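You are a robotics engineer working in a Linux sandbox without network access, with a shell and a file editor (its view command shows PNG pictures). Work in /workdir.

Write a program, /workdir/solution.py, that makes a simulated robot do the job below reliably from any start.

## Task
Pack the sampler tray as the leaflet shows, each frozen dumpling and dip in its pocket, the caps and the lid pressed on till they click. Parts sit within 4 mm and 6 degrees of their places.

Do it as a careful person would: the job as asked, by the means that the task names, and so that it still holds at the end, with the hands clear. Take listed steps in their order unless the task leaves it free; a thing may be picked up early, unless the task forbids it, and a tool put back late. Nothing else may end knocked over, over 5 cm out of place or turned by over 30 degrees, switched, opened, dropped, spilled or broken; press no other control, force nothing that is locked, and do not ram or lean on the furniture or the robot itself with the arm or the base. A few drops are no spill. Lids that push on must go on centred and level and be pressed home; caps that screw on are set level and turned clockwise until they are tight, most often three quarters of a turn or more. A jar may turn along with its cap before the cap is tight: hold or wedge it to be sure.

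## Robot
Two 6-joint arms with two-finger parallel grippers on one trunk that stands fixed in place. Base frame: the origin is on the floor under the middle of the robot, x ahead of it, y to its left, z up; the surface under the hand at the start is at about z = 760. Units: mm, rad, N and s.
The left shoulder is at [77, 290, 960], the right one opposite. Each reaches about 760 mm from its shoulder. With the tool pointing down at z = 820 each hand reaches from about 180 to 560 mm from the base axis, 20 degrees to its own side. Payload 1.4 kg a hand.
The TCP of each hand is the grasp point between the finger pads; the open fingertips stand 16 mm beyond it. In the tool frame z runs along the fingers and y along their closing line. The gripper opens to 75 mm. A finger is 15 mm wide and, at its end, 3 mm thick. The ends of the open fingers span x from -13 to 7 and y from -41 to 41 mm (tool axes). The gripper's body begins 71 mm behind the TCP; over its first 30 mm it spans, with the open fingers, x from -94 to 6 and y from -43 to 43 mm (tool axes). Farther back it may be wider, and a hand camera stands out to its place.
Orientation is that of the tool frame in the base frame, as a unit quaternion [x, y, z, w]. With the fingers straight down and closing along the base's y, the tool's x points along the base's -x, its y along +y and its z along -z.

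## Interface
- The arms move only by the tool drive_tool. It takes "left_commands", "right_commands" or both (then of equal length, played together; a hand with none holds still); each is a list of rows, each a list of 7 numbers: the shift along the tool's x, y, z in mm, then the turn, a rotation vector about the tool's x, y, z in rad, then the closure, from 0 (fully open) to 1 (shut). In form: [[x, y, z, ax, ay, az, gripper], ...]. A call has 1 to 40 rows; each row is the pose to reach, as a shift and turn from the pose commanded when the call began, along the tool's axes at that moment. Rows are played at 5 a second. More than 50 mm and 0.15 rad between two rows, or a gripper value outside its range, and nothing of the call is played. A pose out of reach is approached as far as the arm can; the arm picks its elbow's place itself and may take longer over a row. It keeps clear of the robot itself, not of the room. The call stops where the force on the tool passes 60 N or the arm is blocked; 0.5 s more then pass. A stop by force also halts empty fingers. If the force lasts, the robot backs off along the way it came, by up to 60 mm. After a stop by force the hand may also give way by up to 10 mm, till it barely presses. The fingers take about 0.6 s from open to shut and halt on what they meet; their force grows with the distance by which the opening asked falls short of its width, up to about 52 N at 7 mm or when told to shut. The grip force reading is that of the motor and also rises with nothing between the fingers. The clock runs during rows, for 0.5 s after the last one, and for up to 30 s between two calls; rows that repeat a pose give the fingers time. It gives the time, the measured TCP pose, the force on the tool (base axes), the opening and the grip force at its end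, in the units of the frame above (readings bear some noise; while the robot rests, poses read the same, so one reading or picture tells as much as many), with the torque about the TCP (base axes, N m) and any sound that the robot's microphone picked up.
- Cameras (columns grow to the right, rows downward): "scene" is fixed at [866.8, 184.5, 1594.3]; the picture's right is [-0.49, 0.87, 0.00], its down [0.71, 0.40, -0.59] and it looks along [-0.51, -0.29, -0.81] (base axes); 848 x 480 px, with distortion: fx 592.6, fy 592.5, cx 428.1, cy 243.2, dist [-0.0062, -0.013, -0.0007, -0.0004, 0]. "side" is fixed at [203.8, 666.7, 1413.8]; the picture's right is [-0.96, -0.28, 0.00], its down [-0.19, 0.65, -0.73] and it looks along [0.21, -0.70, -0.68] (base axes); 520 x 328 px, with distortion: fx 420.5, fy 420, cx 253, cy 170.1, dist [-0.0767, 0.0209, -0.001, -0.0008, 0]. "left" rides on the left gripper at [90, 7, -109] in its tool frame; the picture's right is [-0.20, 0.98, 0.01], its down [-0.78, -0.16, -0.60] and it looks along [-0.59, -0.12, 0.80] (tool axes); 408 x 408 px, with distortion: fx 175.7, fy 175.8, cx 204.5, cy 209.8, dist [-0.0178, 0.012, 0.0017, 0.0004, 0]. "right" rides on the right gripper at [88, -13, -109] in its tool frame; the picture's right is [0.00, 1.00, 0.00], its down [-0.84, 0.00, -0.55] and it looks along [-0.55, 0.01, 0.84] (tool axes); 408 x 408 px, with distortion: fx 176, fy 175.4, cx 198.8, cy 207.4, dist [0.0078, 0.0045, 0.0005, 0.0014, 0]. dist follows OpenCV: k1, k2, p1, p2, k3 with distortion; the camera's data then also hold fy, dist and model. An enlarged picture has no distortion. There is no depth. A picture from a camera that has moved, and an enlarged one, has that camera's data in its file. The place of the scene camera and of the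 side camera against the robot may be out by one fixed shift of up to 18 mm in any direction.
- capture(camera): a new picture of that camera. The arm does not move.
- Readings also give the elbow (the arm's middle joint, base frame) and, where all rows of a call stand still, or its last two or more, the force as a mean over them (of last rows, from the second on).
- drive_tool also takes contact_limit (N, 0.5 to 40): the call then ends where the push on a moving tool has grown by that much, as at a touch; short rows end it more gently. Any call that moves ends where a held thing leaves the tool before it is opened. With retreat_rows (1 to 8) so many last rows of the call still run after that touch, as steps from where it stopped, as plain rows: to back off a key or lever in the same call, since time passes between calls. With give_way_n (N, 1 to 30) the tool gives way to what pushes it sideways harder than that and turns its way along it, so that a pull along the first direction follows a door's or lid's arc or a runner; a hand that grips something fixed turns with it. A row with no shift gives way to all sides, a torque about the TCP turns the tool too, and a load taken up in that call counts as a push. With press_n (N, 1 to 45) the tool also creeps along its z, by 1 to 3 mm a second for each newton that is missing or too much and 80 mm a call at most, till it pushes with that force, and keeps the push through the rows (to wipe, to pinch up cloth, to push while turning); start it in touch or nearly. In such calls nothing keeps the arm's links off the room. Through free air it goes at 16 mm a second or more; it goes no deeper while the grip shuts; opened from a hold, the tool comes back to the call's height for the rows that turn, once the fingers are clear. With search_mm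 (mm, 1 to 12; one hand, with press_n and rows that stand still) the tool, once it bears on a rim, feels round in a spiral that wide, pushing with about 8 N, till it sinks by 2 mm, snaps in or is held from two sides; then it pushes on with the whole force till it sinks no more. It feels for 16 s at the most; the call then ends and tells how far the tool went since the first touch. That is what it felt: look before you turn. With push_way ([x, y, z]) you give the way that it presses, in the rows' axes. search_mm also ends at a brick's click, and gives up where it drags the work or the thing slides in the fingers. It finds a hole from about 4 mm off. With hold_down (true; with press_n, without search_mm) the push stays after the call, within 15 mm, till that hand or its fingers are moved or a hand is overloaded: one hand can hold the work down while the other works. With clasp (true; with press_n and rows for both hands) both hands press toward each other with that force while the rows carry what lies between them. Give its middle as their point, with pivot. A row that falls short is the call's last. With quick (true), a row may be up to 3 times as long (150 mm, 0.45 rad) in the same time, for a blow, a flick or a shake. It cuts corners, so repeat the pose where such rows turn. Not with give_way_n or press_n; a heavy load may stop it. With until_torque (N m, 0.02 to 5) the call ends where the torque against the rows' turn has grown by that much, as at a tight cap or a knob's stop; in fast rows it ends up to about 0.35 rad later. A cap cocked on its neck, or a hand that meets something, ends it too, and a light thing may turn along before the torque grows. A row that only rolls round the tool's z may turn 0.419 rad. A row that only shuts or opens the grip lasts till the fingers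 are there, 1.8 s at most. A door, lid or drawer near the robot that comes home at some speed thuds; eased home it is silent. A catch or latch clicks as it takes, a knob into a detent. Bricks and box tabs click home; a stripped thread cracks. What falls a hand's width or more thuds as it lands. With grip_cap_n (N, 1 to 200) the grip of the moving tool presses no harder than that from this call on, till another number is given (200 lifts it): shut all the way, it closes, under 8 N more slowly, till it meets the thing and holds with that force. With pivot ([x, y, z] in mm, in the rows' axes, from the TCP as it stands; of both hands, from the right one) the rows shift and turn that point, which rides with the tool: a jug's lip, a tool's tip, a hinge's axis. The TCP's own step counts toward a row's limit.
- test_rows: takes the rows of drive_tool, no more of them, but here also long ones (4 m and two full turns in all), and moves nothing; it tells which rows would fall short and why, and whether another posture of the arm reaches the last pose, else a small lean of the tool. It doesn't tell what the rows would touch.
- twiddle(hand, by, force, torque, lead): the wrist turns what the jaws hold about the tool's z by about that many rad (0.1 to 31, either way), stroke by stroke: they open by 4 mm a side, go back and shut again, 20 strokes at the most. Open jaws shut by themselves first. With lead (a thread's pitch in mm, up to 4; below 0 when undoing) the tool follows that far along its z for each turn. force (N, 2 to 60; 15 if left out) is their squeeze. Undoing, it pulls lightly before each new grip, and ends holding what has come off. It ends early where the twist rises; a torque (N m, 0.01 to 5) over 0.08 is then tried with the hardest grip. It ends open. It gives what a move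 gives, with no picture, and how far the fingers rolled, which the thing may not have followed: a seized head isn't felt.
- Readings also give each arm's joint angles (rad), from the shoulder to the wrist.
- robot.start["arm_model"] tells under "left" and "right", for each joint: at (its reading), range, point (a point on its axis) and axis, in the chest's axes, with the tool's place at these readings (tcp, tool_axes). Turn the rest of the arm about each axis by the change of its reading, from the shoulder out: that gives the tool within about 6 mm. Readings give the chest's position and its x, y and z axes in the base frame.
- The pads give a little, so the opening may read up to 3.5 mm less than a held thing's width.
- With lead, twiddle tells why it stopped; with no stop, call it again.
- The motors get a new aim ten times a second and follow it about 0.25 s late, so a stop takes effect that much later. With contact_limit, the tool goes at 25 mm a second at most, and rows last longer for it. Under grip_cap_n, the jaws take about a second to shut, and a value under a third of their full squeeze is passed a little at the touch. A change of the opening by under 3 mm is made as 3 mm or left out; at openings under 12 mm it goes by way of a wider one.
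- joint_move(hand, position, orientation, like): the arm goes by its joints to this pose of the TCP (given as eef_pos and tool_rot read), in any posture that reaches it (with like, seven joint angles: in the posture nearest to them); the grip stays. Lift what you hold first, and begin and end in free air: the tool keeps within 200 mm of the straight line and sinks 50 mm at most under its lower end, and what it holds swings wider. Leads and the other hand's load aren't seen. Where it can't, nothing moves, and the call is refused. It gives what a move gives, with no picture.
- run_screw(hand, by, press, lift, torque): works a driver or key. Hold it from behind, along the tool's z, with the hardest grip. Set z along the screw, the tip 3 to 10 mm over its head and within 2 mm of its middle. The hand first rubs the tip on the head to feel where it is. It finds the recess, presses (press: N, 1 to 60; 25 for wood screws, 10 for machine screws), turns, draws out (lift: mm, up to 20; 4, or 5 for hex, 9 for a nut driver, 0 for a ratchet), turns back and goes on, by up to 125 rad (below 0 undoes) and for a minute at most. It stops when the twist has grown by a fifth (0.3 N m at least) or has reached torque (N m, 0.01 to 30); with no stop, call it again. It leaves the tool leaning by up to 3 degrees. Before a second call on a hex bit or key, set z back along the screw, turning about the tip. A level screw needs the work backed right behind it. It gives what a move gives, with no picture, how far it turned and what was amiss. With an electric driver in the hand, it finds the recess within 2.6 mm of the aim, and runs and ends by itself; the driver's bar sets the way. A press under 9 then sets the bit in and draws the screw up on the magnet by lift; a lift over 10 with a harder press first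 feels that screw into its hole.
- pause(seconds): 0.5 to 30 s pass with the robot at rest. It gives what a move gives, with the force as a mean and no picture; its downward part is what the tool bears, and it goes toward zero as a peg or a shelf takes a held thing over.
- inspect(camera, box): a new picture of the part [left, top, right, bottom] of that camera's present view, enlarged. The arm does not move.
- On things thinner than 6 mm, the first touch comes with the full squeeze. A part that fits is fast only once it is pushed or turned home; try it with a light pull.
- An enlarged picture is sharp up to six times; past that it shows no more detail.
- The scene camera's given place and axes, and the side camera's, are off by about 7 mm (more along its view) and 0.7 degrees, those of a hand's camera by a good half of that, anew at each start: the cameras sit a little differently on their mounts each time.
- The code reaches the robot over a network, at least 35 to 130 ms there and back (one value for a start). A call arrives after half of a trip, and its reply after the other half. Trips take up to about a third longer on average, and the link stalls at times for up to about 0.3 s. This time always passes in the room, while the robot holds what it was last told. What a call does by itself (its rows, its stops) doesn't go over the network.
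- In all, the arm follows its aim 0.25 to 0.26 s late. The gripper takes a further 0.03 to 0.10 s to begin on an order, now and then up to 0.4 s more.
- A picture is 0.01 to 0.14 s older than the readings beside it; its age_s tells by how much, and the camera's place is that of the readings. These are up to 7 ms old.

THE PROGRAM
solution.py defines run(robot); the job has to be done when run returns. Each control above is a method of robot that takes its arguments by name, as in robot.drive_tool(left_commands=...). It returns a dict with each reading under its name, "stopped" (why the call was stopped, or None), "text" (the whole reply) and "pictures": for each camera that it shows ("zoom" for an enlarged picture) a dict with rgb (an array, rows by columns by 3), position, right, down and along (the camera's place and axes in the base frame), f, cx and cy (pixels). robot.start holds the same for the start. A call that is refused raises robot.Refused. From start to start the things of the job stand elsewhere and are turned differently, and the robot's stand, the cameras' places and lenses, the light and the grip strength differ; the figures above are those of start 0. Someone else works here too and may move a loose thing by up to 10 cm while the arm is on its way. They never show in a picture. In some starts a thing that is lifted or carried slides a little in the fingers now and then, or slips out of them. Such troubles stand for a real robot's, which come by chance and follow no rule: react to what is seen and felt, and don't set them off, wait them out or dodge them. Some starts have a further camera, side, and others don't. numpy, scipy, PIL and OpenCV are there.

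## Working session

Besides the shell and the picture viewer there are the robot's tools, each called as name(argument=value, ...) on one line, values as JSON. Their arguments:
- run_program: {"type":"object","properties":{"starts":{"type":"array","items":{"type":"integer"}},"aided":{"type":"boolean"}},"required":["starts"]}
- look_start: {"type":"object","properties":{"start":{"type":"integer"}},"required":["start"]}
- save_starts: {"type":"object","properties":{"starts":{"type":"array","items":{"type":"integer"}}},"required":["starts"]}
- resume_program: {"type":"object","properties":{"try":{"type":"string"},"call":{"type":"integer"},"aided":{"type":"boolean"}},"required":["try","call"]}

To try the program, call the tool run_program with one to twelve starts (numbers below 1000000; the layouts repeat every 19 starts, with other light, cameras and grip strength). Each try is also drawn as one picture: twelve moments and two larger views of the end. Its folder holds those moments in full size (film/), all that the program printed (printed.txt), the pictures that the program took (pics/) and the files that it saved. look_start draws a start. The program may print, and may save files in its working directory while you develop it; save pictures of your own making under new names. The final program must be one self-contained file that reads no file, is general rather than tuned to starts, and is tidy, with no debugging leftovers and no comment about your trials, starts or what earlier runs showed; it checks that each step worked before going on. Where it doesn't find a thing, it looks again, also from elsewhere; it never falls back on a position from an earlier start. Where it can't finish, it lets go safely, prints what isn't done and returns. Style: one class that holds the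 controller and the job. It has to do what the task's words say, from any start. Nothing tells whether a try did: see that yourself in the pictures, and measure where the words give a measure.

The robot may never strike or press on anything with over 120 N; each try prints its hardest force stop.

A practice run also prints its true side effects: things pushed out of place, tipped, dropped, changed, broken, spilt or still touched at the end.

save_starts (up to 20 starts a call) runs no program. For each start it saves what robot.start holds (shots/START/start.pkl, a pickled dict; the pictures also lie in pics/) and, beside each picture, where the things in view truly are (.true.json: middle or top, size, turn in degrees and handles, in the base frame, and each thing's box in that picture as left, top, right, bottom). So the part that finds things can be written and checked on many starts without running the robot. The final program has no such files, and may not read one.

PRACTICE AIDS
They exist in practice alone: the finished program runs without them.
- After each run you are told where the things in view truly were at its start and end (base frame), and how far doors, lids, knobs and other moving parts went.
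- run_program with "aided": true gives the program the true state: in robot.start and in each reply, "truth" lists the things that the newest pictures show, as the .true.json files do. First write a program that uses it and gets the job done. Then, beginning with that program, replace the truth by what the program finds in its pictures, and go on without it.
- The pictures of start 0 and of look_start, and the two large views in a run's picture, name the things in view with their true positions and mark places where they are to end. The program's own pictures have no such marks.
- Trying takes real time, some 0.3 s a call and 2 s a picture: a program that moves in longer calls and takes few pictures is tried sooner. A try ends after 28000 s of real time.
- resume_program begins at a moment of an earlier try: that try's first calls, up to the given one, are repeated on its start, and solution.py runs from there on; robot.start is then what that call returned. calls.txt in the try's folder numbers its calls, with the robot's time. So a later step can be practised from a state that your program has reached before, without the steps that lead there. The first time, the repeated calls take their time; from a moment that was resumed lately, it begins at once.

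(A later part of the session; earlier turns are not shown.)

run_program(starts=[200,201,202,203,204,205,206,207,208,209,210,211], aided=false)

```text
start 200: the program ran to its end; ended at 999 s after 803 calls; force stops 0; side effects: none; picture: runs/032_start200/film.png
truly, at the start (base frame, mm): black sampler tray middle [530.0, 81.0, 770.0], turned -90.0 degrees; frozen white dumpling middle [425.0, 362.0, 783.0], turned 64.0 degrees; frozen white dumpling middle [366.0, 312.0, 783.0], turned 80.0 degrees; frozen white dumpling middle [519.0, 291.0, 783.0], turned 39.0 degrees; frozen green dumpling middle [404.0, 438.0, 783.0], turned 132.0 degrees; frozen green dumpling middle [462.0, 419.0, 783.0], turned -9.0 degrees; frozen green dumpling middle [491.0, 359.0, 783.0], turned -152.0 degrees; frozen purple dumpling middle [333.0, 397.0, 783.0], turned -51.0 degrees; frozen purple dumpling middle [464.0, 303.0, 783.0], turned -146.0 degrees; frozen purple dumpling middle [403.0, 254.0, 783.0], turned -8.0 degrees; red dip pot middle [317.0, 491.0, 778.0], turned 179.0 degrees; yellow dip pot middle [336.0, 136.0, 778.0], turned -50.0 degrees; white pot cap middle [381.0, 18.0, 769.0], turned -116.0 degrees; white pot cap middle [402.0, -96.0, 769.0], turned -96.0 degrees; clear sampler lid middle [590.0, -220.0, 795.0], turned -56.0 degrees; frozen dumpling tray middle [438.0, 352.0, 769.0], turned -66.0 degrees
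truly, at the end (base frame, mm): black sampler tray middle [524.0, 80.0, 770.0], turned -93.0 degrees; frozen white dumpling middle [525.0, 106.0, 784.0], turned 86.0 degrees; frozen white dumpling middle [487.0, 169.0, 784.0], turned -94.0 degrees; frozen white dumpling middle [566.0, 42.0, 784.0], turned 87.0 degrees; frozen green dumpling middle [528.0, 165.0, 784.0], turned -93.0 degrees; frozen green dumpling middle [568.0, 102.0, 784.0], turned 87.0 degrees; frozen green dumpling middle [481.0, 47.0, 784.0], turned 87.0 degrees; frozen purple dumpling middle [523.0, 44.0, 784.0], turned 87.0 degrees; frozen purple dumpling middle [483.0, 109.0, 784.0], turned 87.0 degrees; frozen purple dumpling middle [572.0, 164.0, 784.0], turned 87.0 degrees; red dip pot middle [489.0, -9.0, 782.0], turned 51.0 degrees; yellow dip pot middle [550.0, -14.0, 782.0], turned -82.0 degrees; white pot cap middle [489.0, -9.0, 795.0], turned -134.0 degrees; white pot cap middle [550.0, -14.0, 795.0], turned -104.0 degrees; clear sampler lid middle [524.0, 80.0, 800.0], turned -93.0 degrees; frozen dumpling tray middle [438.0, 352.0, 769.0], turned -66.0 degrees
The tray is packed; caps and lid have clicked.

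start 201: the program ran to its end; ended at 887 s after 680 calls; force stops 0; side effects: none; picture: runs/032_start201/film.png
truly, at the start (base frame, mm): black sampler tray middle [415.0, -212.0, 768.0], turned -99.0 degrees; frozen white dumpling middle [405.0, 69.0, 782.0], turned 169.0 degrees; frozen white dumpling middle [340.0, 136.0, 782.0], turned 28.0 degrees; frozen white dumpling middle [343.0, 63.0, 782.0], turned -97.0 degrees; frozen green dumpling middle [417.0, 185.0, 782.0], turned 45.0 degrees; frozen green dumpling middle [473.0, 118.0, 782.0], turned -162.0 degrees; frozen green dumpling middle [472.0, 28.0, 782.0], turned -131.0 degrees; frozen purple dumpling middle [465.0, 176.0, 782.0], turned -82.0 degrees; frozen purple dumpling middle [401.0, 120.0, 782.0], turned -71.0 degrees; frozen purple dumpling middle [358.0, 202.0, 782.0], turned 3.0 degrees; red dip pot middle [237.0, 4.0, 776.0], turned -19.0 degrees; yellow dip pot middle [300.0, -215.0, 776.0], turned 68.0 degrees; white pot cap middle [220.0, -56.0, 768.0], turned 53.0 degrees; white pot cap middle [312.0, -85.0, 768.0], turned 32.0 degrees; clear sampler lid middle [386.0, -520.0, 794.0], turned -156.0 degrees; frozen dumpling tray middle [401.0, 120.0, 768.0], turned -96.0 degrees
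truly, at the end (base frame, mm): black sampler tray middle [421.0, -213.0, 768.0], turned -101.0 degrees; frozen white dumpling middle [393.0, -119.0, 783.0], turned -100.0 degrees; frozen white dumpling middle [457.0, -261.0, 783.0], turned 82.0 degrees; frozen white dumpling middle [425.0, -189.0, 783.0], turned -101.0 degrees; frozen green dumpling middle [371.0, -243.0, 783.0], turned -100.0 degrees; frozen green dumpling middle [435.0, -129.0, 783.0], turned -103.0 degrees; frozen green dumpling middle [468.0, -198.0, 783.0], turned -101.0 degrees; frozen purple dumpling middle [381.0, -181.0, 783.0], turned -100.0 degrees; frozen purple dumpling middle [479.0, -137.0, 783.0], turned -100.0 degrees; frozen purple dumpling middle [415.0, -250.0, 783.0], turned -99.0 degrees; red dip pot middle [372.0, -301.0, 781.0], turned -139.0 degrees; yellow dip pot middle [434.0, -313.0, 781.0], turned 90.0 degrees; white pot cap middle [372.0, -301.0, 794.0], turned 111.0 degrees; white pot cap middle [434.0, -313.0, 794.0], turned -6.0 degrees; clear sampler lid middle [421.0, -213.0, 799.0], turned -101.0 degrees; frozen dumpling tray middle [401.0, 120.0, 768.0], turned -96.0 degrees
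The tray is packed; caps and lid have clicked.

start 202: the program ran to its end; ended at 1049 s after 696 calls; force stops 0; side effects: none; picture: runs/032_start202/film.png
truly, at the start (base frame, mm): black sampler tray middle [535.0, -95.0, 771.0], turned -94.0 degrees; frozen white dumpling middle [590.0, 116.0, 784.0], turned -168.0 degrees; frozen white dumpling middle [462.0, 244.0, 784.0], turned 143.0 degrees; frozen white dumpling middle [477.0, 185.0, 784.0], turned 68.0 degrees; frozen green dumpling middle [534.0, 241.0, 784.0], turned 170.0 degrees; frozen green dumpling middle [591.0, 229.0, 784.0], turned -41.0 degrees; frozen green dumpling middle [584.0, 179.0, 784.0], turned 158.0 degrees; frozen purple dumpling middle [475.0, 114.0, 784.0], turned -114.0 degrees; frozen purple dumpling middle [529.0, 108.0, 784.0], turned 163.0 degrees; frozen purple dumpling middle [528.0, 161.0, 784.0], turned 153.0 degrees; red dip pot middle [362.0, 62.0, 778.0], turned -154.0 degrees; yellow dip pot middle [409.0, -37.0, 778.0], turned 143.0 degrees; white pot cap middle [337.0, -167.0, 770.0], turned 141.0 degrees; white pot cap middle [424.0, -306.0, 770.0], turned -46.0 degrees; clear sampler lid middle [438.0, -430.0, 795.0], turned -179.0 degrees; frozen dumpling tray middle [529.0, 172.0, 771.0], turned -94.0 degrees
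truly, at the end (base frame, mm): black sampler tray middle [531.0, -94.0, 771.0], turned -92.0 degrees; frozen white dumpling middle [493.0, -11.0, 784.0], turned 87.0 degrees; frozen white dumpling middle [534.0, -71.0, 784.0], turned -92.0 degrees; frozen white dumpling middle [572.0, -132.0, 784.0], turned -92.0 degrees; frozen green dumpling middle [575.0, -74.0, 784.0], turned -92.0 degrees; frozen green dumpling middle [536.0, -14.0, 784.0], turned 88.0 degrees; frozen green dumpling middle [490.0, -129.0, 784.0], turned 88.0 degrees; frozen purple dumpling middle [529.0, -130.0, 784.0], turned 88.0 degrees; frozen purple dumpling middle [492.0, -71.0, 784.0], turned 88.0 degrees; frozen purple dumpling middle [577.0, -18.0, 784.0], turned 87.0 degrees; red dip pot middle [497.0, -181.0, 783.0], turned -148.0 degrees; yellow dip pot middle [557.0, -185.0, 783.0], turned 148.0 degrees; white pot cap middle [557.0, -185.0, 795.0], turned 129.0 degrees; white pot cap middle [497.0, -181.0, 795.0], turned -10.0 degrees; clear sampler lid middle [531.0, -94.0, 800.0], turned -92.0 degrees
The tray is packed; caps and lid have clicked.

start 203: the program ran to its end; ended at 833 s after 634 calls; force stops 0; side effects: none; picture: runs/032_start203/film.png
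truly, at the start (base frame, mm): black sampler tray middle [474.0, -40.0, 768.0], turned -97.0 degrees; frozen white dumpling middle [325.0, 350.0, 781.0], turned 179.0 degrees; frozen white dumpling middle [341.0, 281.0, 781.0], turned -164.0 degrees; frozen white dumpling middle [334.0, 197.0, 781.0], turned 148.0 degrees; frozen green dumpling middle [466.0, 343.0, 781.0], turned 50.0 degrees; frozen green dumpling middle [401.0, 260.0, 781.0], turned -73.0 degrees; frozen green dumpling middle [383.0, 363.0, 781.0], turned 117.0 degrees; frozen purple dumpling middle [464.0, 198.0, 781.0], turned 7.0 degrees; frozen purple dumpling middle [441.0, 275.0, 781.0], turned 125.0 degrees; frozen purple dumpling middle [393.0, 186.0, 781.0], turned -140.0 degrees; red dip pot middle [342.0, 102.0, 776.0], turned 66.0 degrees; yellow dip pot middle [327.0, 29.0, 776.0], turned 89.0 degrees; white pot cap middle [330.0, -84.0, 767.0], turned 3.0 degrees; white pot cap middle [332.0, -155.0, 767.0], turned 104.0 degrees; clear sampler lid middle [489.0, -305.0, 793.0], turned -5.0 degrees; frozen dumpling tray middle [401.0, 276.0, 768.0], turned -86.0 degrees
truly, at the end (base frame, mm): black sampler tray middle [472.0, -40.0, 768.0], turned -97.0 degrees; frozen white dumpling middle [474.0, -18.0, 782.0], turned 83.0 degrees; frozen white dumpling middle [509.0, -83.0, 782.0], turned 84.0 degrees; frozen white dumpling middle [439.0, 47.0, 782.0], turned 84.0 degrees; frozen green dumpling middle [482.0, 42.0, 782.0], turned 84.0 degrees; frozen green dumpling middle [425.0, -72.0, 782.0], turned -97.0 degrees; frozen green dumpling middle [515.0, -23.0, 782.0], turned 84.0 degrees; frozen purple dumpling middle [468.0, -76.0, 782.0], turned -97.0 degrees; frozen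 purple dumpling middle [524.0, 36.0, 782.0], turned -97.0 degrees; frozen purple dumpling middle [431.0, -11.0, 782.0], turned 84.0 degrees; red dip pot middle [431.0, -128.0, 780.0], turned 72.0 degrees; yellow dip pot middle [492.0, -134.0, 780.0], turned 113.0 degrees; white pot cap middle [431.0, -128.0, 793.0], turned -36.0 degrees; white pot cap middle [492.0, -134.0, 793.0], turned 105.0 degrees; clear sampler lid middle [472.0, -40.0, 798.0], turned 83.0 degrees; frozen dumpling tray middle [401.0, 276.0, 768.0], turned -86.0 degrees
The tray is packed; caps and lid have clicked.

start 204: the program ran to its end; ended at 883 s after 650 calls; force stops 0; side effects: none; picture: runs/032_start204/film.png
truly, at the start (base frame, mm): black sampler tray middle [467.0, -330.0, 767.0], turned 91.0 degrees; frozen white dumpling middle [509.0, -63.0, 780.0], turned 79.0 degrees; frozen white dumpling middle [435.0, 72.0, 780.0], turned 95.0 degrees; frozen white dumpling middle [449.0, -93.0, 780.0], turned -60.0 degrees; frozen green dumpling middle [491.0, 97.0, 780.0], turned 18.0 degrees; frozen green dumpling middle [579.0, 71.0, 780.0], turned -142.0 degrees; frozen green dumpling middle [446.0, -2.0, 780.0], turned 46.0 degrees; frozen purple dumpling middle [497.0, 19.0, 780.0], turned 109.0 degrees; frozen purple dumpling middle [574.0, 20.0, 780.0], turned 1.0 degrees; frozen purple dumpling middle [558.0, -48.0, 780.0], turned -135.0 degrees; red dip pot middle [372.0, -174.0, 775.0], turned -66.0 degrees; yellow dip pot middle [317.0, -331.0, 775.0], turned -32.0 degrees; white pot cap middle [335.0, -268.0, 767.0], turned -72.0 degrees; white pot cap middle [322.0, -496.0, 767.0], turned -84.0 degrees; clear sampler lid middle [490.0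, -586.0, 792.0], turned 159.0 degrees; frozen dumpling tray middle [505.0, 6.0, 767.0], turned -93.0 degrees
truly, at the end (base frame, mm): black sampler tray middle [468.0, -331.0, 767.0], turned 91.0 degrees; frozen white dumpling middle [510.0, -412.0, 781.0], turned -85.0 degrees; frozen white dumpling middle [468.0, -351.0, 781.0], turned -88.0 degrees; frozen white dumpling middle [425.0, -296.0, 781.0], turned -89.0 degrees; frozen green dumpling middle [469.0, -412.0, 781.0], turned -89.0 degrees; frozen green dumpling middle [509.0, -294.0, 781.0], turned -89.0 degrees; frozen green dumpling middle [426.0, -353.0, 781.0], turned 91.0 degrees; frozen purple dumpling middle [425.0, -412.0, 781.0], turned 91.0 degrees; frozen purple dumpling middle [510.0, -352.0, 781.0], turned 91.0 degrees; frozen purple dumpling middle [467.0, -294.0, 781.0], turned 92.0 degrees; red dip pot middle [497.0, -240.0, 779.0], turned -31.0 degrees; yellow dip pot middle [438.0, -242.0, 779.0], turned 58.0 degrees; white pot cap middle [438.0, -242.0, 792.0], turned -62.0 degrees; white pot cap middle [497.0, -240.0, 792.0], turned -8.0 degrees; clear sampler lid middle [468.0, -331.0, 796.0], turned 91.0 degrees
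The tray is packed; caps and lid have clicked.

start 205: the program ran to its end; ended at 1094 s after 792 calls; force stops 0; side effects: none; picture: runs/032_start205/film.png
truly, at the start (base frame, mm): black sampler tray middle [592.0, -115.0, 763.0], turned -77.0 degrees; frozen white dumpling middle [442.0, 201.0, 776.0], turned 129.0 degrees; frozen white dumpling middle [566.0, 201.0, 776.0], turned 68.0 degrees; frozen white dumpling middle [514.0, 180.0, 776.0], turned -70.0 degrees; frozen green dumpling middle [585.0, 107.0, 776.0], turned -164.0 degrees; frozen green dumpling middle [467.0, 105.0, 776.0], turned -62.0 degrees; frozen green dumpling middle [510.0, 105.0, 776.0], turned -107.0 degrees; frozen purple dumpling middle [552.0, 259.0, 776.0], turned 51.0 degrees; frozen purple dumpling middle [428.0, 148.0, 776.0], turned 32.0 degrees; frozen purple dumpling middle [477.0, 243.0, 776.0], turned 6.0 degrees; red dip pot middle [437.0, -56.0, 771.0], turned 100.0 degrees; yellow dip pot middle [466.0, -175.0, 771.0], turned 130.0 degrees; white pot cap middle [496.0, -395.0, 762.0], turned 139.0 degrees; white pot cap middle [430.0, -233.0, 762.0], turned 177.0 degrees; clear sampler lid middle [668.0, -359.0, 788.0], turned -157.0 degrees; frozen dumpling tray middle [508.0, 169.0, 763.0], turned -74.0 degrees
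truly, at the end (base frame, mm): black sampler tray middle [586.0, -117.0, 763.0], turned -76.0 degrees; frozen white dumpling middle [638.0, -141.0, 777.0], turned 109.0 degrees; frozen white dumpling middle [526.0, -47.0, 777.0], turned -78.0 degrees; frozen white dumpling middle [580.0, -93.0, 777.0], turned -75.0 degrees; frozen green dumpling middle [566.0, -37.0, 777.0], turned 103.0 degrees; frozen green dumpling middle [624.0, -85.0, 777.0], turned -75.0 degrees; frozen green dumpling middle [554.0, -164.0, 777.0], turned -75.0 degrees; frozen purple dumpling middle [539.0, -106.0, 777.0], turned -75.0 degrees; frozen purple dumpling middle [595.0, -153.0, 777.0], turned -75.0 degrees; frozen purple dumpling middle [609.0, -26.0, 777.0], turned -74.0 degrees; red dip pot middle [578.0, -212.0, 775.0], turned 125.0 degrees; yellow dip pot middle [636.0, -197.0, 775.0], turned 154.0 degrees; white pot cap middle [578.0, -212.0, 788.0], turned 116.0 degrees; white pot cap middle [636.0, -197.0, 788.0], turned 160.0 degrees; clear sampler lid middle [586.0, -117.0, 793.0], turned 104.0 degrees
The tray is packed; caps and lid have clicked.

start 206: the program ran to its end; ended at 831 s after 617 calls; force stops 0; side effects: none; picture: runs/032_start206/film.png
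truly, at the start (base frame, mm): black sampler tray middle [403.0, -147.0, 756.0], turned -91.0 degrees; frozen white dumpling middle [412.0, 178.0, 769.0], turned -149.0 degrees; frozen white dumpling middle [398.0, 61.0, 769.0], turned -39.0 degrees; frozen white dumpling middle [353.0, 41.0, 769.0], turned 86.0 degrees; frozen green dumpling middle [472.0, 123.0, 769.0], turned -73.0 degrees; frozen green dumpling middle [445.0, 29.0, 769.0], turned -133.0 degrees; frozen green dumpling middle [417.0, 102.0, 769.0], turned 105.0 degrees; frozen purple dumpling middle [358.0, 211.0, 769.0], turned 67.0 degrees; frozen purple dumpling middle [335.0, 115.0, 769.0], turned -73.0 degrees; frozen purple dumpling middle [471.0, 202.0, 769.0], turned -86.0 degrees; red dip pot middle [254.0, -154.0, 764.0], turned -150.0 degrees; yellow dip pot middle [294.0, -70.0, 764.0], turned 1.0 degrees; white pot cap middle [293.0, -319.0, 756.0], turned 167.0 degrees; white pot cap middle [217.0, -334.0, 756.0], turned -3.0 degrees; clear sampler lid middle [362.0, -518.0, 781.0], turned 84.0 degrees; frozen dumpling tray middle [406.0, 118.0, 756.0], turned -94.0 degrees
truly, at the end (base frame, mm): black sampler tray middle [407.0, -148.0, 756.0], turned -90.0 degrees; frozen white dumpling middle [406.0, -125.0, 770.0], turned 89.0 degrees; frozen white dumpling middle [365.0, -64.0, 770.0], turned -91.0 degrees; frozen white dumpling middle [448.0, -187.0, 770.0], turned 90.0 degrees; frozen green dumpling middle [365.0, -183.0, 770.0], turned -90.0 degrees; frozen green dumpling middle [449.0, -125.0, 770.0], turned -90.0 degrees; frozen green dumpling middle [406.0, -66.0, 770.0], turned 90.0 degrees; frozen purple dumpling middle [408.0, -183.0, 770.0], turned -91.0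 degrees; frozen purple dumpling middle [451.0, -64.0, 770.0], turned -89.0 degrees; frozen purple dumpling middle [365.0, -124.0, 770.0], turned -89.0 degrees; red dip pot middle [375.0, -239.0, 769.0], turned -159.0 degrees; yellow dip pot middle [437.0, -240.0, 769.0], turned 10.0 degrees; white pot cap middle [437.0, -240.0, 781.0], turned 156.0 degrees; white pot cap middle [375.0, -239.0, 781.0], turned 46.0 degrees; clear sampler lid middle [407.0, -148.0, 786.0], turned -91.0 degrees
The tray is packed; caps and lid have clicked.

start 207: the program ran to its end; ended at 800 s after 624 calls; force stops 0; side effects: none; picture: runs/032_start207/film.png
truly, at the start (base frame, mm): black sampler tray middle [395.0, -38.0, 769.0], turned -77.0 degrees; frozen white dumpling middle [349.0, 260.0, 782.0], turned 175.0 degrees; frozen white dumpling middle [288.0, 239.0, 782.0], turned 74.0 degrees; frozen white dumpling middle [389.0, 350.0, 782.0], turned -62.0 degrees; frozen green dumpling middle [335.0, 337.0, 782.0], turned -8.0 degrees; frozen green dumpling middle [266.0, 319.0, 782.0], turned 137.0 degrees; frozen green dumpling middle [361.0, 187.0, 782.0], turned -138.0 degrees; frozen purple dumpling middle [292.0, 167.0, 782.0], turned 88.0 degrees; frozen purple dumpling middle [404.0, 245.0, 782.0], turned -112.0 degrees; frozen purple dumpling middle [416.0, 167.0, 782.0], turned -59.0 degrees; red dip pot middle [280.0, -143.0, 776.0], turned -96.0 degrees; yellow dip pot middle [252.0, 40.0, 776.0], turned 154.0 degrees; white pot cap middle [263.0, -16.0, 768.0], turned 131.0 degrees; white pot cap middle [315.0, -243.0, 768.0], turned 78.0 degrees; clear sampler lid middle [514.0, -342.0, 794.0], turned -147.0 degrees; frozen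 dumpling tray middle [346.0, 247.0, 768.0], turned -82.0 degrees
truly, at the end (base frame, mm): black sampler tray middle [396.0, -37.0, 769.0], turned -77.0 degrees; frozen white dumpling middle [448.0, -66.0, 783.0], turned 103.0 degrees; frozen white dumpling middle [390.0, -14.0, 783.0], turned 104.0 degrees; frozen white dumpling middle [335.0, 36.0, 783.0], turned 103.0 degrees; frozen green dumpling middle [435.0, -6.0, 783.0], turned -77.0 degrees; frozen green dumpling middle [378.0, 45.0, 783.0], turned 103.0 degrees; frozen green dumpling middle [363.0, -86.0, 783.0], turned 103.0 degrees; frozen purple dumpling middle [420.0, 56.0, 783.0], turned 103.0 degrees; frozen purple dumpling middle [348.0, -25.0, 783.0], turned -76.0 degrees; frozen purple dumpling middle [405.0, -75.0, 783.0], turned -76.0 degrees; red dip pot middle [386.0, -135.0, 781.0], turned -73.0 degrees; yellow dip pot middle [448.0, -123.0, 781.0], turned 155.0 degrees; white pot cap middle [386.0, -135.0, 794.0], turned 68.0 degrees; white pot cap middle [448.0, -123.0, 794.0], turned 122.0 degrees; clear sampler lid middle [396.0, -37.0, 799.0], turned -77.0 degrees; frozen dumpling tray middle [346.0, 247.0, 768.0], turned -82.0 degrees
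The tray is packed; caps and lid have clicked.

start 208: the program ran to its end; ended at 1119 s after 747 calls; force stops 0; side effects: none; picture: runs/032_start208/film.png
truly, at the start (base frame, mm): black sampler tray middle [400.0, -150.0, 767.0], turned -84.0 degrees; frozen white dumpling middle [420.0, 62.0, 780.0], turned -90.0 degrees; frozen white dumpling middle [500.0, 40.0, 780.0], turned -24.0 degrees; frozen white dumpling middle [523.0, 161.0, 780.0], turned 53.0 degrees; frozen green dumpling middle [452.0, 163.0, 780.0], turned -143.0 degrees; frozen green dumpling middle [521.0, 83.0, 780.0], turned -140.0 degrees; frozen green dumpling middle [391.0, 202.0, 780.0], turned -113.0 degrees; frozen purple dumpling middle [369.0, 29.0, 780.0], turned -158.0 degrees; frozen purple dumpling middle [376.0, 133.0, 780.0], turned 13.0 degrees; frozen purple dumpling middle [450.0, 111.0, 780.0], turned -1.0 degrees; red dip pot middle [222.0, -308.0, 775.0], turned -170.0 degrees; yellow dip pot middle [259.0, -13.0, 775.0], turned 60.0 degrees; white pot cap middle [251.0, -163.0, 766.0], turned 20.0 degrees; white pot cap middle [245.0, -249.0, 766.0], turned 146.0 degrees; clear sampler lid middle [339.0, -455.0, 791.0], turned 178.0 degrees; frozen dumpling tray middle [440.0, 111.0, 767.0], turned -97.0 degrees
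truly, at the end (base frame, mm): black sampler tray middle [399.0, -151.0, 767.0], turned -84.0 degrees; frozen white dumpling middle [444.0, -182.0, 781.0], turned -84.0 degrees; frozen white dumpling middle [399.0, -129.0, 781.0], turned -84.0 degrees; frozen white dumpling middle [349.0, -72.0, 781.0], turned 97.0 degrees; frozen green dumpling middle [391.0, -70.0, 781.0], turned 96.0 degrees; frozen green dumpling middle [361.0, -192.0, 781.0], turned 94.0 degrees; frozen green dumpling middle [439.0, -125.0, 781.0], turned -85.0 degrees; frozen purple dumpling middle [433.0, -65.0, 781.0], turned -84.0 degrees; frozen purple dumpling middle [402.0, -187.0, 781.0], turned -85.0 degrees; frozen purple dumpling middle [356.0, -132.0, 781.0], turned -84.0 degrees; red dip pot middle [379.0, -242.0, 779.0], turned 65.0 degrees; yellow dip pot middle [438.0, -238.0, 779.0], turned -83.0 degrees; white pot cap middle [438.0, -238.0, 792.0], turned -65.0 degrees; white pot cap middle [379.0, -242.0, 792.0], turned 38.0 degrees; clear sampler lid middle [399.0, -151.0, 796.0], turned -85.0 degrees; dumpling middle [595.0, -516.0, 773.0]
The tray is packed; caps and lid have clicked.

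start 209: the program ran to its end; ended at 797 s after 594 calls; force stops 1, the hardest at 60 N; side effects: none; picture: runs/032_start209/film.png
truly, at the start (base frame, mm): black sampler tray middle [424.0, -68.0, 766.0], turned -91.0 degrees; frozen white dumpling middle [309.0, 284.0, 779.0], turned -177.0 degrees; frozen white dumpling middle [381.0, 213.0, 779.0], turned 171.0 degrees; frozen white dumpling middle [326.0, 187.0, 779.0], turned -72.0 degrees; frozen green dumpling middle [460.0, 202.0, 779.0], turned 166.0 degrees; frozen green dumpling middle [366.0, 151.0, 779.0], turned 94.0 degrees; frozen green dumpling middle [320.0, 122.0, 779.0], turned 70.0 degrees; frozen purple dumpling middle [434.0, 308.0, 779.0], turned -1.0 degrees; frozen purple dumpling middle [381.0, 266.0, 779.0], turned 149.0 degrees; frozen purple dumpling middle [447.0, 140.0, 779.0], turned 145.0 degrees; red dip pot middle [247.0, 62.0, 774.0], turned -147.0 degrees; yellow dip pot middle [307.0, -27.0, 774.0], turned -32.0 degrees; white pot cap middle [246.0, -51.0, 765.0], turned -85.0 degrees; white pot cap middle [251.0, -149.0, 765.0], turned -86.0 degrees; clear sampler lid middle [375.0, -466.0, 791.0], turned -90.0 degrees; frozen dumpling tray middle [381.0, 213.0, 766.0], turned -90.0 degrees
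truly, at the end (base frame, mm): black sampler tray middle [424.0, -68.0, 766.0], turned -91.0 degrees; frozen white dumpling middle [381.0, 18.0, 780.0], turned 89.0 degrees; frozen white dumpling middle [467.0, -107.0, 780.0], turned 88.0 degrees; frozen white dumpling middle [424.0, -45.0, 780.0], turned -91.0 degrees; frozen green dumpling middle [379.0, -106.0, 780.0], turned 90.0 degrees; frozen green dumpling middle [425.0, 18.0, 780.0], turned 90.0 degrees; frozen green dumpling middle [468.0, -46.0, 780.0], turned 89.0 degrees; frozen purple dumpling middle [423.0, -107.0, 780.0], turned -91.0 degrees; frozen purple dumpling middle [468.0, 14.0, 780.0], turned 90.0 degrees; frozen purple dumpling middle [380.0, -45.0, 780.0], turned 89.0 degrees; red dip pot middle [392.0, -162.0, 779.0], turned -159.0 degrees; yellow dip pot middle [454.0, -163.0, 779.0], turned 18.0 degrees; white pot cap middle [392.0, -162.0, 792.0], turned -161.0 degrees; white pot cap middle [454.0, -163.0, 792.0], turned -116.0 degrees; clear sampler lid middle [424.0, -68.0, 796.0], turned 90.0 degrees; frozen dumpling tray middle [381.0, 213.0, 766.0], turned -90.0 degrees
The tray is packed; caps and lid have clicked.

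start 210: the program ran to its end; ended at 736 s after 557 calls; force stops 0; side effects: none; picture: runs/032_start210/film.png
truly, at the start (base frame, mm): black sampler tray middle [518.0, 28.0, 776.0], turned -79.0 degrees; frozen white dumpling middle [404.0, 293.0, 789.0], turned -1.0 degrees; frozen white dumpling middle [441.0, 351.0, 789.0], turned 49.0 degrees; frozen white dumpling middle [455.0, 228.0, 789.0], turned 74.0 degrees; frozen green dumpling middle [529.0, 217.0, 789.0], turned -92.0 degrees; frozen green dumpling middle [458.0, 293.0, 789.0], turned -94.0 degrees; frozen green dumpling middle [394.0, 229.0, 789.0], turned -68.0 degrees; frozen purple dumpling middle [360.0, 355.0, 789.0], turned 73.0 degrees; frozen purple dumpling middle [504.0, 289.0, 789.0], turned 77.0 degrees; frozen purple dumpling middle [520.0, 351.0, 789.0], turned -127.0 degrees; red dip pot middle [382.0, -62.0, 784.0], turned -49.0 degrees; yellow dip pot middle [321.0, 235.0, 784.0], turned -163.0 degrees; white pot cap middle [368.0, 87.0, 775.0], turned 14.0 degrees; white pot cap middle [385.0, 4.0, 775.0], turned -115.0 degrees; clear sampler lid middle [582.0, -321.0, 801.0], turned 25.0 degrees; frozen dumpling tray middle [458.0, 293.0, 776.0], turned -80.0 degrees
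truly, at the end (base frame, mm): black sampler tray middle [518.0, 28.0, 776.0], turned -79.0 degrees; frozen white dumpling middle [568.0, -2.0, 790.0], turned -78.0 degrees; frozen white dumpling middle [459.0, 104.0, 790.0], turned -79.0 degrees; frozen white dumpling middle [512.0, 52.0, 790.0], turned 101.0 degrees; frozen green dumpling middle [502.0, 113.0, 790.0], turned 101.0 degrees; frozen green dumpling middle [483.0, -18.0, 790.0], turned -78.0 degrees; frozen green dumpling middle [556.0, 60.0, 790.0], turned -78.0 degrees; frozen purple dumpling middle [545.0, 120.0, 790.0], turned -79.0 degrees; frozen purple dumpling middle [470.0, 42.0, 790.0], turned 101.0 degrees; frozen purple dumpling middle [524.0, -10.0, 790.0], turned 100.0 degrees; red dip pot middle [505.0, -71.0, 789.0], turned -7.0 degrees; yellow dip pot middle [567.0, -58.0, 789.0], turned -161.0 degrees; white pot cap middle [505.0, -71.0, 802.0], turned -25.0 degrees; white pot cap middle [567.0, -58.0, 802.0], turned -135.0 degrees; clear sampler lid middle [518.0, 28.0, 806.0], turned 101.0 degrees; frozen dumpling tray middle [457.0, 293.0, 776.0], turned -80.0 degrees
The tray is packed; caps and lid have clicked.

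start 211: the program ran to its end; ended at 829 s after 621 calls; force stops 0; side effects: none; picture: runs/032_start211/film.png
truly, at the start (base frame, mm): black sampler tray middle [454.0, -188.0, 771.0], turned -91.0 degrees; frozen white dumpling middle [359.0, 168.0, 784.0], turned 10.0 degrees; frozen white dumpling middle [434.0, 81.0, 784.0], turned -10.0 degrees; frozen white dumpling middle [483.0, 168.0, 784.0], turned -85.0 degrees; frozen green dumpling middle [412.0, 180.0, 784.0], turned 124.0 degrees; frozen green dumpling middle [363.0, 20.0, 784.0], turned -20.0 degrees; frozen green dumpling middle [423.0, 19.0, 784.0], turned -122.0 degrees; frozen purple dumpling middle [341.0, 70.0, 784.0], turned 126.0 degrees; frozen purple dumpling middle [487.0, 80.0, 784.0], turned 82.0 degrees; frozen purple dumpling middle [464.0, -8.0, 784.0], turned -96.0 degrees; red dip pot middle [345.0, -195.0, 779.0], turned 3.0 degrees; yellow dip pot middle [326.0, -89.0, 779.0], turned 64.0 degrees; white pot cap middle [326.0, -344.0, 770.0], turned -164.0 degrees; white pot cap middle [295.0, -487.0, 770.0], turned 9.0 degrees; clear sampler lid middle [435.0, -570.0, 796.0], turned -88.0 degrees; frozen dumpling tray middle [422.0, 84.0, 770.0], turned -90.0 degrees
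truly, at the end (base frame, mm): black sampler tray middle [455.0, -189.0, 771.0], turned -91.0 degrees; frozen white dumpling middle [455.0, -166.0, 785.0], turned 89.0 degrees; frozen white dumpling middle [500.0, -225.0, 785.0], turned 89.0 degrees; frozen white dumpling middle [411.0, -101.0, 785.0], turned -88.0 degrees; frozen green dumpling middle [456.0, -104.0, 785.0], turned 89.0 degrees; frozen green dumpling middle [500.0, -165.0, 785.0], turned 89.0 degrees; frozen green dumpling middle [411.0, -225.0, 785.0], turned -90.0 degrees; frozen purple dumpling middle [501.0, -105.0, 785.0], turned -91.0 degrees; frozen purple dumpling middle [413.0, -164.0, 785.0], turned 89.0 degrees; frozen purple dumpling middle [456.0, -226.0, 785.0], turned -91.0 degrees; red dip pot middle [422.0, -283.0, 784.0], turned 52.0 degrees; yellow dip pot middle [484.0, -283.0, 784.0], turned -70.0 degrees; white pot cap middle [484.0, -283.0, 797.0], turned -135.0 degrees; white pot cap middle [422.0, -283.0, 797.0], turned 82.0 degrees; clear sampler lid middle [455.0, -189.0, 801.0], turned 89.0 degrees
The tray is packed; caps and lid have clicked.
```

```bash
cd /workdir/tools; ls ../runs/032_start200 | head; cat > endchk.py <<'E'
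import sys,numpy as np
L=np.array([(x,y) for y in (43.9,0,-43.9) for x in (-85.05,-23.58,37.89)]);R=np.array([(93.55,31.2),(93.55,-31.2)])
for line in sys.stdin:
    if not line.strip(): continue
    n,*g=line.split(';'); g=[np.array(x.split(),float) for x in g]
    t=g[0];a=np.radians(t[2]);M=np.array([[np.cos(a),-np.sin(a)],[np.sin(a),np.cos(a)]])
    d=np.array([(x[:2]-t[:2])@M for x in g[1:10]]);p=np.array([(x[:2]-t[:2])@M for x in g[10:12]])
    i=np.linalg.norm(d[:,None]-L,axis=2).argmin(1);j=np.linalg.norm(p[:,None]-R,axis=2).argmin(1)
    A=np.r_[L[i],R[j]];B=np.r_[d,p];s=(A*B).sum()/(A*A).sum();e=np.linalg.norm(B-s*A,axis=1)
    yaw=[abs((x[2]-t[2]+90)%180-90) for x in g[1:10]]
    plan=['?']*9
    for k,c in zip(i,'wwwgggppp'):plan[k]=c
    print(n,'scale %.3f max dumpling %.1f mm %d deg, pots %.1f mm'%(s,e[:9].max(),max(yaw),e[9:].max()),''.join(plan),'red at',j[0],'yellow at',j[1])
E
python endchk.py <<'E'
200;524 80 -93;525 106 86;487 169 -94;566 42 87;528 165 -93;568 102 87;481 47 87;523 44 87;483 109 87;572 164 87;489 -9;550 -14
201;421 -213 -101;393 -119 -100;457 -261 82;425 -189 -101;371 -243 -100;435 -129 -103;468 -198 -101;381 -181 -100;479 -137 -100;415 -250 -99;372 -301;434 -313
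202;531 -94 -92;493 -11 87;534 -71 -92;572 -132 -92;575 -74 -92;536 -14 88;490 -129 88;529 -130 88;492 -71 88;577 -18 87;497 -181;557 -185
203;472 -40 -97;474 -18 83;509 -83 84;439 47 84;482 42 84;425 -72 -97;515 -23 84;468 -76 -97;524 36 -97;431 -11 84;431 -128;492 -134
204;468 -331 91;510 -412 -85;468 -351 -88;425 -296 -89;469 -412 -89;509 -294 -89;426 -353 91;425 -412 91;510 -352 91;467 -294 92;497 -240;438 -242
205;586 -117 -76;638 -141 109;526 -47 -78;580 -93 -75;566 -37 103;624 -85 -75;554 -164 -75;539 -106 -75;595 -153 -75;609 -26 -74;578 -212;636 -197
206;407 -148 -90;406 -125 89;365 -64 -91;448 -187 90;365 -183 -90;449 -125 -90;406 -66 90;408 -183 -91;451 -64 -89;365 -124 -89;375 -239;437 -240
207;396 -37 -77;448 -66 103;390 -14 104;335 36 103;435 -6 -77;378 45 103;363 -86 103;420 56 103;348 -25 -76;405 -75 -76;386 -135;448 -123
208;399 -151 -84;444 -182 -84;399 -129 -84;349 -72 97;391 -70 96;361 -192 94;439 -125 -85;433 -65 -84;402 -187 -85;356 -132 -84;379 -242;438 -238
209;424 -68 -91;381 18 89;467 -107 88;424 -45 -91;379 -106 90;425 18 90;468 -46 89;423 -107 -91;468 14 90;380 -45 89;392 -162;454 -163
210;518 28 -79;568 -2 -78;459 104 -79;512 52 101;502 113 101;483 -18 -78;556 60 -78;545 120 -79;470 42 101;524 -10 100;505 -71;567 -58
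211;455 -189 -91;455 -166 89;500 -225 89;411 -101 -88;456 -104 89;500 -165 89;411 -225 -90;501 -105 -91;413 -164 89;456 -226 -91;422 -283;484 -283
E
head -c 700 ../runs/032_start209/calls.txt; echo; grep -il "stop\|left the tool" ../runs/032*/calls.txt
```

```text
calls.txt
film
film.png
pics
printed.txt
solution.py
200 scale 0.990 max dumpling 3.6 mm 1 deg, pots 2.0 mm pgwgwpwpg red at 1 yellow at 0
201 scale 1.014 max dumpling 2.5 mm 3 deg, pots 0.9 mm pgwgwpwpg red at 1 yellow at 0
202 scale 0.946 max dumpling 3.4 mm 1 deg, pots 1.6 mm pgwgwpwpg red at 1 yellow at 0
203 scale 0.973 max dumpling 2.2 mm 1 deg, pots 1.4 mm pgwgwpwpg red at 1 yellow at 0
204 scale 0.955 max dumpling 2.7 mm 4 deg, pots 1.4 mm pgwgwpwpg red at 1 yellow at 0
205 scale 0.971 max dumpling 2.2 mm 5 deg, pots 1.6 mm pgwgwpwpg red at 1 yellow at 0
206 scale 0.975 max dumpling 2.7 mm 1 deg, pots 1.6 mm pgwgwpwpg red at 1 yellow at 0
207 scale 1.004 max dumpling 2.5 mm 1 deg, pots 1.6 mm pgwgwpwpg red at 1 yellow at 0
208 scale 0.960 max dumpling 2.4 mm 2 deg, pots 1.5 mm pgwgwpwpg red at 1 yellow at 0
209 scale 1.001 max dumpling 2.8 mm 1 deg, pots 1.2 mm pgwgwpwpg red at 1 yellow at 0
210 scale 1.007 max dumpling 1.6 mm 1 deg, pots 0.6 mm pgwgwpwpg red at 1 yellow at 0
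211 scale 1.003 max dumpling 3.2 mm 3 deg, pots 0.8 mm pgwgwpwpg red at 1 yellow at 0
1 3.4 s drive_tool
2 6.0 s drive_tool
3 6.1 s inspect
4 9.7 s drive_tool
5 13.1 s drive_tool
6 13.2 s inspect
7 15.7 s drive_tool
8 15.8 s inspect
9 20.3 s drive_tool
10 23.6 s drive_tool
11 23.6 s inspect
12 27.2 s drive_tool
13 27.3 s inspect
14 30.9 s drive_tool
15 30.9 s inspect
16 33.5 s drive_tool
17 33.6 s inspect
18 36.1 s drive_tool
19 36.2 s inspect
20 38.3 s drive_tool
21 38.4 s inspect
22 41.5 s drive_tool
23 41.6 s inspect
24 44.6 s drive_tool
25 44.7 s inspect
26 48.2 s drive_tool
27 48.3 s inspect
28 51.0 s drive_tool
29 51.1 s inspect
30 54.4 s drive_tool
31 54.5 s inspect
32 54.6 s inspect
33 54.8 s inspect
34 54.9 s inspect
35 55.0 s inspect
36 55.1 s inspect
37 55.2 s insp
```

View /workdir/runs/032_start208/film.png

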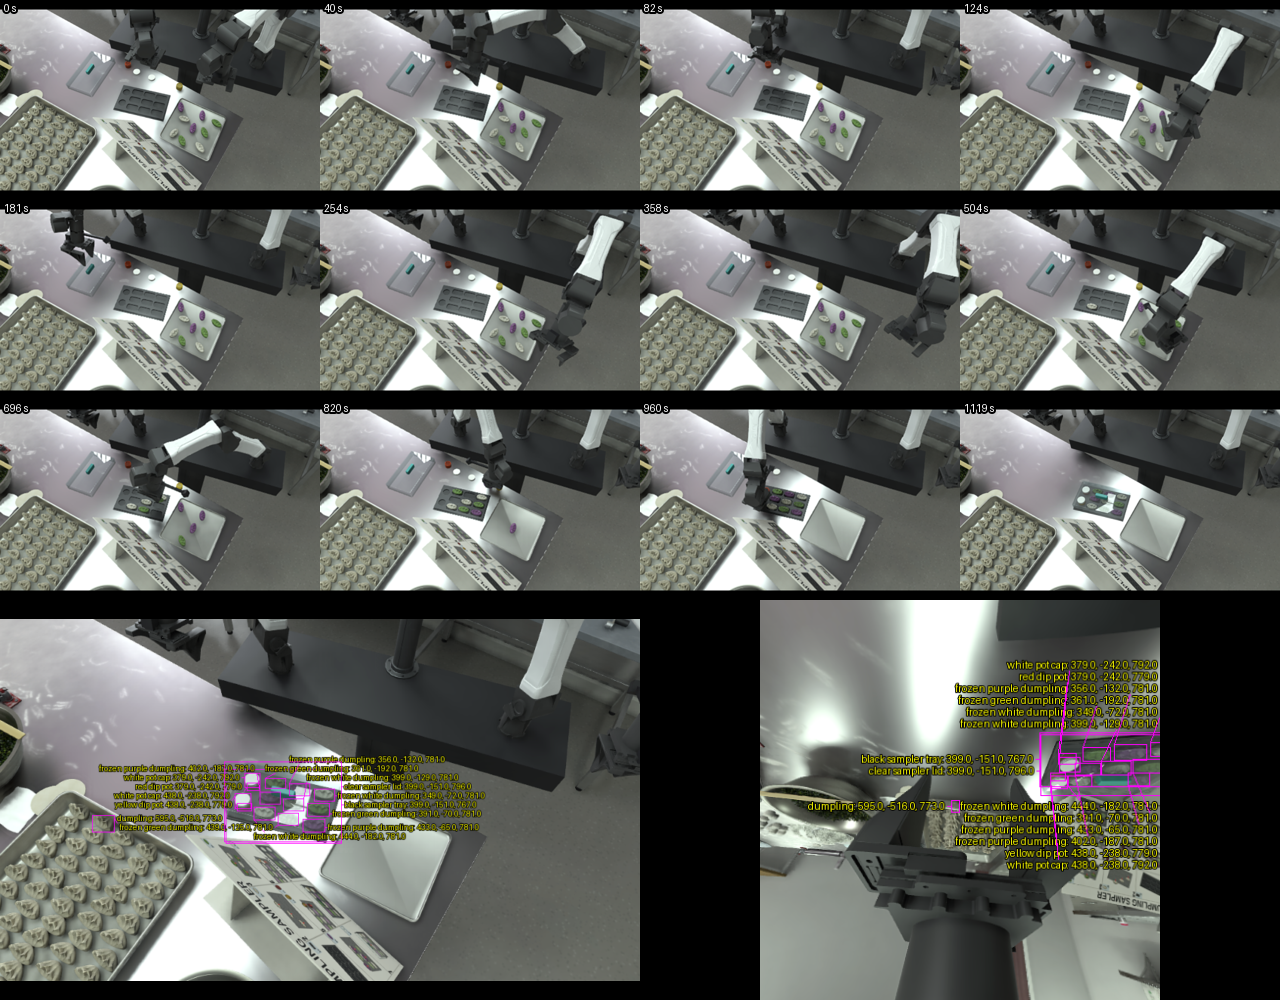

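```bash
cd /workdir/runs/032_start209; awk '{d=$2-p; p=$2; printf "%s:%s%.1f ", $1, substr($4,1,1), d} END{print ""}' calls.txt | tr ' ' '\n' | tail -150 | tr '\n' ' '; echo; ls pics | wc -l; ls pics | tail -4; cat printed.txt; cat /workdir/dev/spy.py | head -120
```

```text
446:d1.4 447:i0.1 448:d1.3 449:d1.0 450:d0.8 451:i0.1 452:d2.4 453:d1.8 454:i0.1 455:d2.6 456:i0.1 457:d1.9 458:i0.1 459:d1.9 460:d0.9 461:d1.0 462:d1.0 463:d1.0 464:d1.0 465:d1.0 466:d1.0 467:d1.0 468:d0.9 469:d1.1 470:d1.3 471:i0.1 472:d2.5 473:i0.1 474:d3.5 475:d1.2 476:d1.0 477:d1.1 478:d1.0 479:d1.0 480:d1.0 481:d1.0 482:d1.0 483:d1.4 484:d1.3 485:d1.4 486:d1.2 487:d2.7 488:i0.2 489:d1.7 490:d1.0 491:i0.1 492:d1.2 493:d1.0 494:d0.8 495:i0.1 496:d2.3 497:d1.8 498:i0.0 499:d3.5 500:i0.1 501:d2.1 502:i0.1 503:d1.9 504:d1.0 505:d1.0 506:d1.0 507:d1.0 508:d1.0 509:d1.0 510:d1.0 511:d1.0 512:d0.9 513:d1.4 514:i0.1 515:d3.0 516:i0.1 517:d3.5 518:d1.2 519:d1.0 520:d1.0 521:d0.9 522:d1.0 523:d1.0 524:d1.0 525:d1.4 526:d1.4 527:d1.4 528:d1.2 529:d3.3 530:d1.4 531:d1.4 532:i0.1 533:i0.6 534:i0.6 535:i0.2 536:i0.2 537:i0.2 538:i0.1 539:i0.6 540:i0.2 541:i0.6 542:d3.6 543:i0.0 544:d1.5 545:d1.0 546:d1.0 547:i0.0 548:d1.3 549:d1.0 550:d1.0 551:i0.1 552:d1.8 553:d1.8 554:i0.1 555:d7.5 556:i0.1 557:d1.7 558:i0.1 559:d1.1 560:d1.0 561:d0.9 562:d1.0 563:d1.0 564:d1.6 565:d1.4 566:d1.4 567:d0.8 568:d1.0 569:i0.1 570:d1.1 571:d1.0 572:d1.0 573:d1.3 574:d1.2 575:d1.4 576:d0.8 577:d1.0 578:d1.4 579:i0.1 580:d3.8 581:i0.0 582:d2.1 583:d1.2 584:d1.0 585:d1.0 586:d1.0 587:d1.0 588:d0.9 589:d1.0 590:d1.0 591:d1.4 592:d1.4 593:d1.2 594:d3.8  
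418
629_zoom.json
629_zoom.png
631_zoom.json
631_zoom.png
The tray is packed; caps and lid have clicked.

import pickle, traceback, sys
PATIENCE=5
np.set_printoptions(precision=2,suppress=True,linewidth=200)
class Spy:
    def __init__(s,robot): s.r=robot;s.start=robot.start;s.Refused=robot.Refused;s.log=[];s.snaps={};s.tag=None;s.truth=robot.start.get('truth');s.out=open('notes.txt','w');s.last=robot.start
    def note(s,*a): print('%.0f #%d'%(s.last['time_s'],len(s.log)),*a,file=s.out,flush=True)
    def __getattr__(s,name):
        def call(**kw):
            r=getattr(s.r,name)(**kw)
            if 'truth' in r: s.truth=r['truth']
            if name in('inspect','capture'): s.log.append(dict(kind='pic',c=kw['camera'],pic=list(r['pictures'].values())[0],tag=s.tag,truth=r.get('truth'),state=s.P.state.copy()))
            else:
                s.last=r;s.log.append(dict(kind='move',kw=kw,r={k:v for k,v in r.items() if k not in('pictures','truth')}))
                odd=[l for l in r['text'].split('\n') if not l.startswith(('time_s','chest','left_','right_','left joints','right joints','stops so far'))]
                if odd or r['stopped']: s.note('TEXT',r['stopped'],odd,[k for k in r if not k.startswith(('time_s','chest','left','right','text','stopped','truth','pictures'))])
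            return r
        return call
    def save(s): pickle.dump(dict(log=s.log,start=s.start,snaps=s.snaps),open('log.pkl','wb'))
def dbg_img(v): return np.ascontiguousarray(((v.rgb[...,::-1]/255)**.8*255).astype(np.uint8))
def dbg_over(im,v,outline,pose,col=(0,0,255)):
    _,px,n=Packer.draw(v,outline,pose)
    for a,b in zip(np.clip(px,-999,9999),n): cv2.line(im,tuple(np.int32(a*16)),tuple(np.int32((a+1.5*b)*16)),col,1,cv2.LINE_AA,4)
    return im
def st(a,b): return step_between(a,b)/[1,1,1,DEG,DEG,DEG]
def resumed(robot,run,call,cls=None):
    L=pickle.load(open(f'/workdir/runs/{run}/log.pkl','rb'));S=Spy(robot);S.start=L['start'];P=S.P=(cls or Packer)(S)
    for e in L['log'][:call]:
        if e['kind']=='pic': P.state=e['state'];continue
        for h in SIDE:
            if h+'_commands' in e['kw']: a=P.arms[h];r=e['kw'][h+'_commands'][-1];a.aim=a.aim@nudge(r[:6]);a.closure=r[6]
        P.take_readings(e['r'])
    return S,P,L

class Dev(Packer):
    def note(s,*a): s.robot.note(*a)
    def truth(s,part,pose):
        nm={'dumpling':part.colour+' dumpling','pot':part.colour+' dip','cap':'pot cap','lid':'sampler lid'}[part.kind.name]
        T=[t for t in s.robot.truth or [] if 'tilt' in t]
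        for t in T:
            if 'black' in t['name']: s.tt=t
        L=[t for t in T if nm in t['name']]
        if not L or not hasattr(s,'tt'): return ''
        tp=lambda t:np.r_[np.array(t['centre'][:2])-s.tt['centre'][:2]+s.state[:2],s.table+t['foot_top_z'][0]-s.tt['foot_top_z'][0]]
        t=min(L,key=lambda t:np.linalg.norm(tp(t)-pose[:3,3]))
        return 'fit-true %s yaw %.0f tilt %s'%((pose[:3,3]-tp(t)).round(1),((heading(pose)/DEG-t['yaw']+90)%180-90)*(part.kind.turns<=2),t['tilt'])
    def spy_fit(s,tag,view,outline,fit,start,extra=''):
        cv2.imwrite('v%04d_%s.jpg'%(len(s.robot.log),tag),dbg_over(dbg_img(view),view,outline,fit.pose))
        s.note('   ',tag,'sup %.2f shown %.2f sur %.1f'%(fit.support,fit.shown,fit.surprise),st(start,fit.pose).round(1),extra)
    def develop(s,c,p):
        v=super().develop(c,p);s.robot.log[-1].update(eye=v.eye,clear=np.packbits(v.clear>.5),fits=[]);v.n=len(s.robot.log)-1;return v
    def keep(s,who,view,part,pose,fit):
        s.robot.log[view.n]['fits'].append(dict(who=who,kind=part.kind.name,colour=part.colour,start=pose,pose=fit.pose,support=fit.support,score=getattr(fit,'merit',0)))
        if who!='gather' or fit.merit>.62: s.spy_fit(who+'_'+part.colour+part.kind.name+('%d%s'%(round(part.kind.roll/DEG),'ab'[int(heading(pose)>0)]) if part.kind.roll else ''),view,s.outline_of(part.kind,pose),fit,pose,'sc %.2f '%getattr(fit,'merit',0)+s.truth(part,fit.pose))
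    def refind(s,view,part,pose,*a):
        f=super().refind(view,part,pose,*a);s.keep(sys._getframe(1).f_code.co_name,view,part,pose,f);return f
    def measure(s,view,part,pose,*a):
        f=super().measure(view,part,pose,*a);who=sys._getframe(1).f_code.co_name
        if who=='measure_load': s.keep('held',view,part,pose,f)
        return f
    def settle(s,hand,tool,*a):
        n=len(s.robot.log);r=super().settle(hand,tool,*a);s.note('    settle',len(s.robot.log)-n,st(tool,s.true_tool(hand)).round(1),'' if r else 'FAR');return r
    def snapshot(s):
        s.robot.snaps[len(s.robot.log)]=pickle.dumps({k:v for k,v in vars(s).items() if k not in('robot','lenses','reply','search','check_filling')})
    def advance(s,slot): s.snapshot();s.robot.save();s.note('STEP',s.slots.index(slot) if 0 else [x is slot for x in s.slots].index(True),slot.colour,slot.kind.name);r=super().advance(slot);r or s.note('SETBACK');return r
    def spy_move(s,m):
        e=Rotation.from_matrix((m.grasp.tool@FINGERS_DOWN)[:3,:3]).as_euler('ZXY',degrees=True)
        s.note('MOVE',m.hand,m.thing.pose[:3,3].round(),'yaw %.0f lean %.0f pitch %.0f cost %.1f'%(e[0],e[1],-e[2],m.cost),'to slot' if m.slot else 'RELAY %s roll %.0f by %.0f'%(m.spot[:3,3].round(),m.thing.kind.roll/DEG,np.arctan2(m.put[2,1],m.put[2,2])/DEG))
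def restored(robot,run,call):
    L=pickle.load(open(f'/workdir/runs/{run}/log.pkl','rb'));S=Spy(robot);S.start=L['start'];P=S.P=Dev(S);vars(P).update(pickle.loads(L['snaps'][call]))
    for t in P.things+P.slots: t.kind={(k.name,k.roll):k for k in(DUMPLING,POT,CAP,LID,LEANING,ON_SIDE,ON_CREST)}[t.kind.name,getattr(t.kind,'roll',0)]
    S.log=L['log'][:call];S.snaps={k:v for k,v in L['snaps'].items() if k<=call};P.take_readings([e for e in S.log if e['kind']=='move'][-1]['r'])
    return S,P
```

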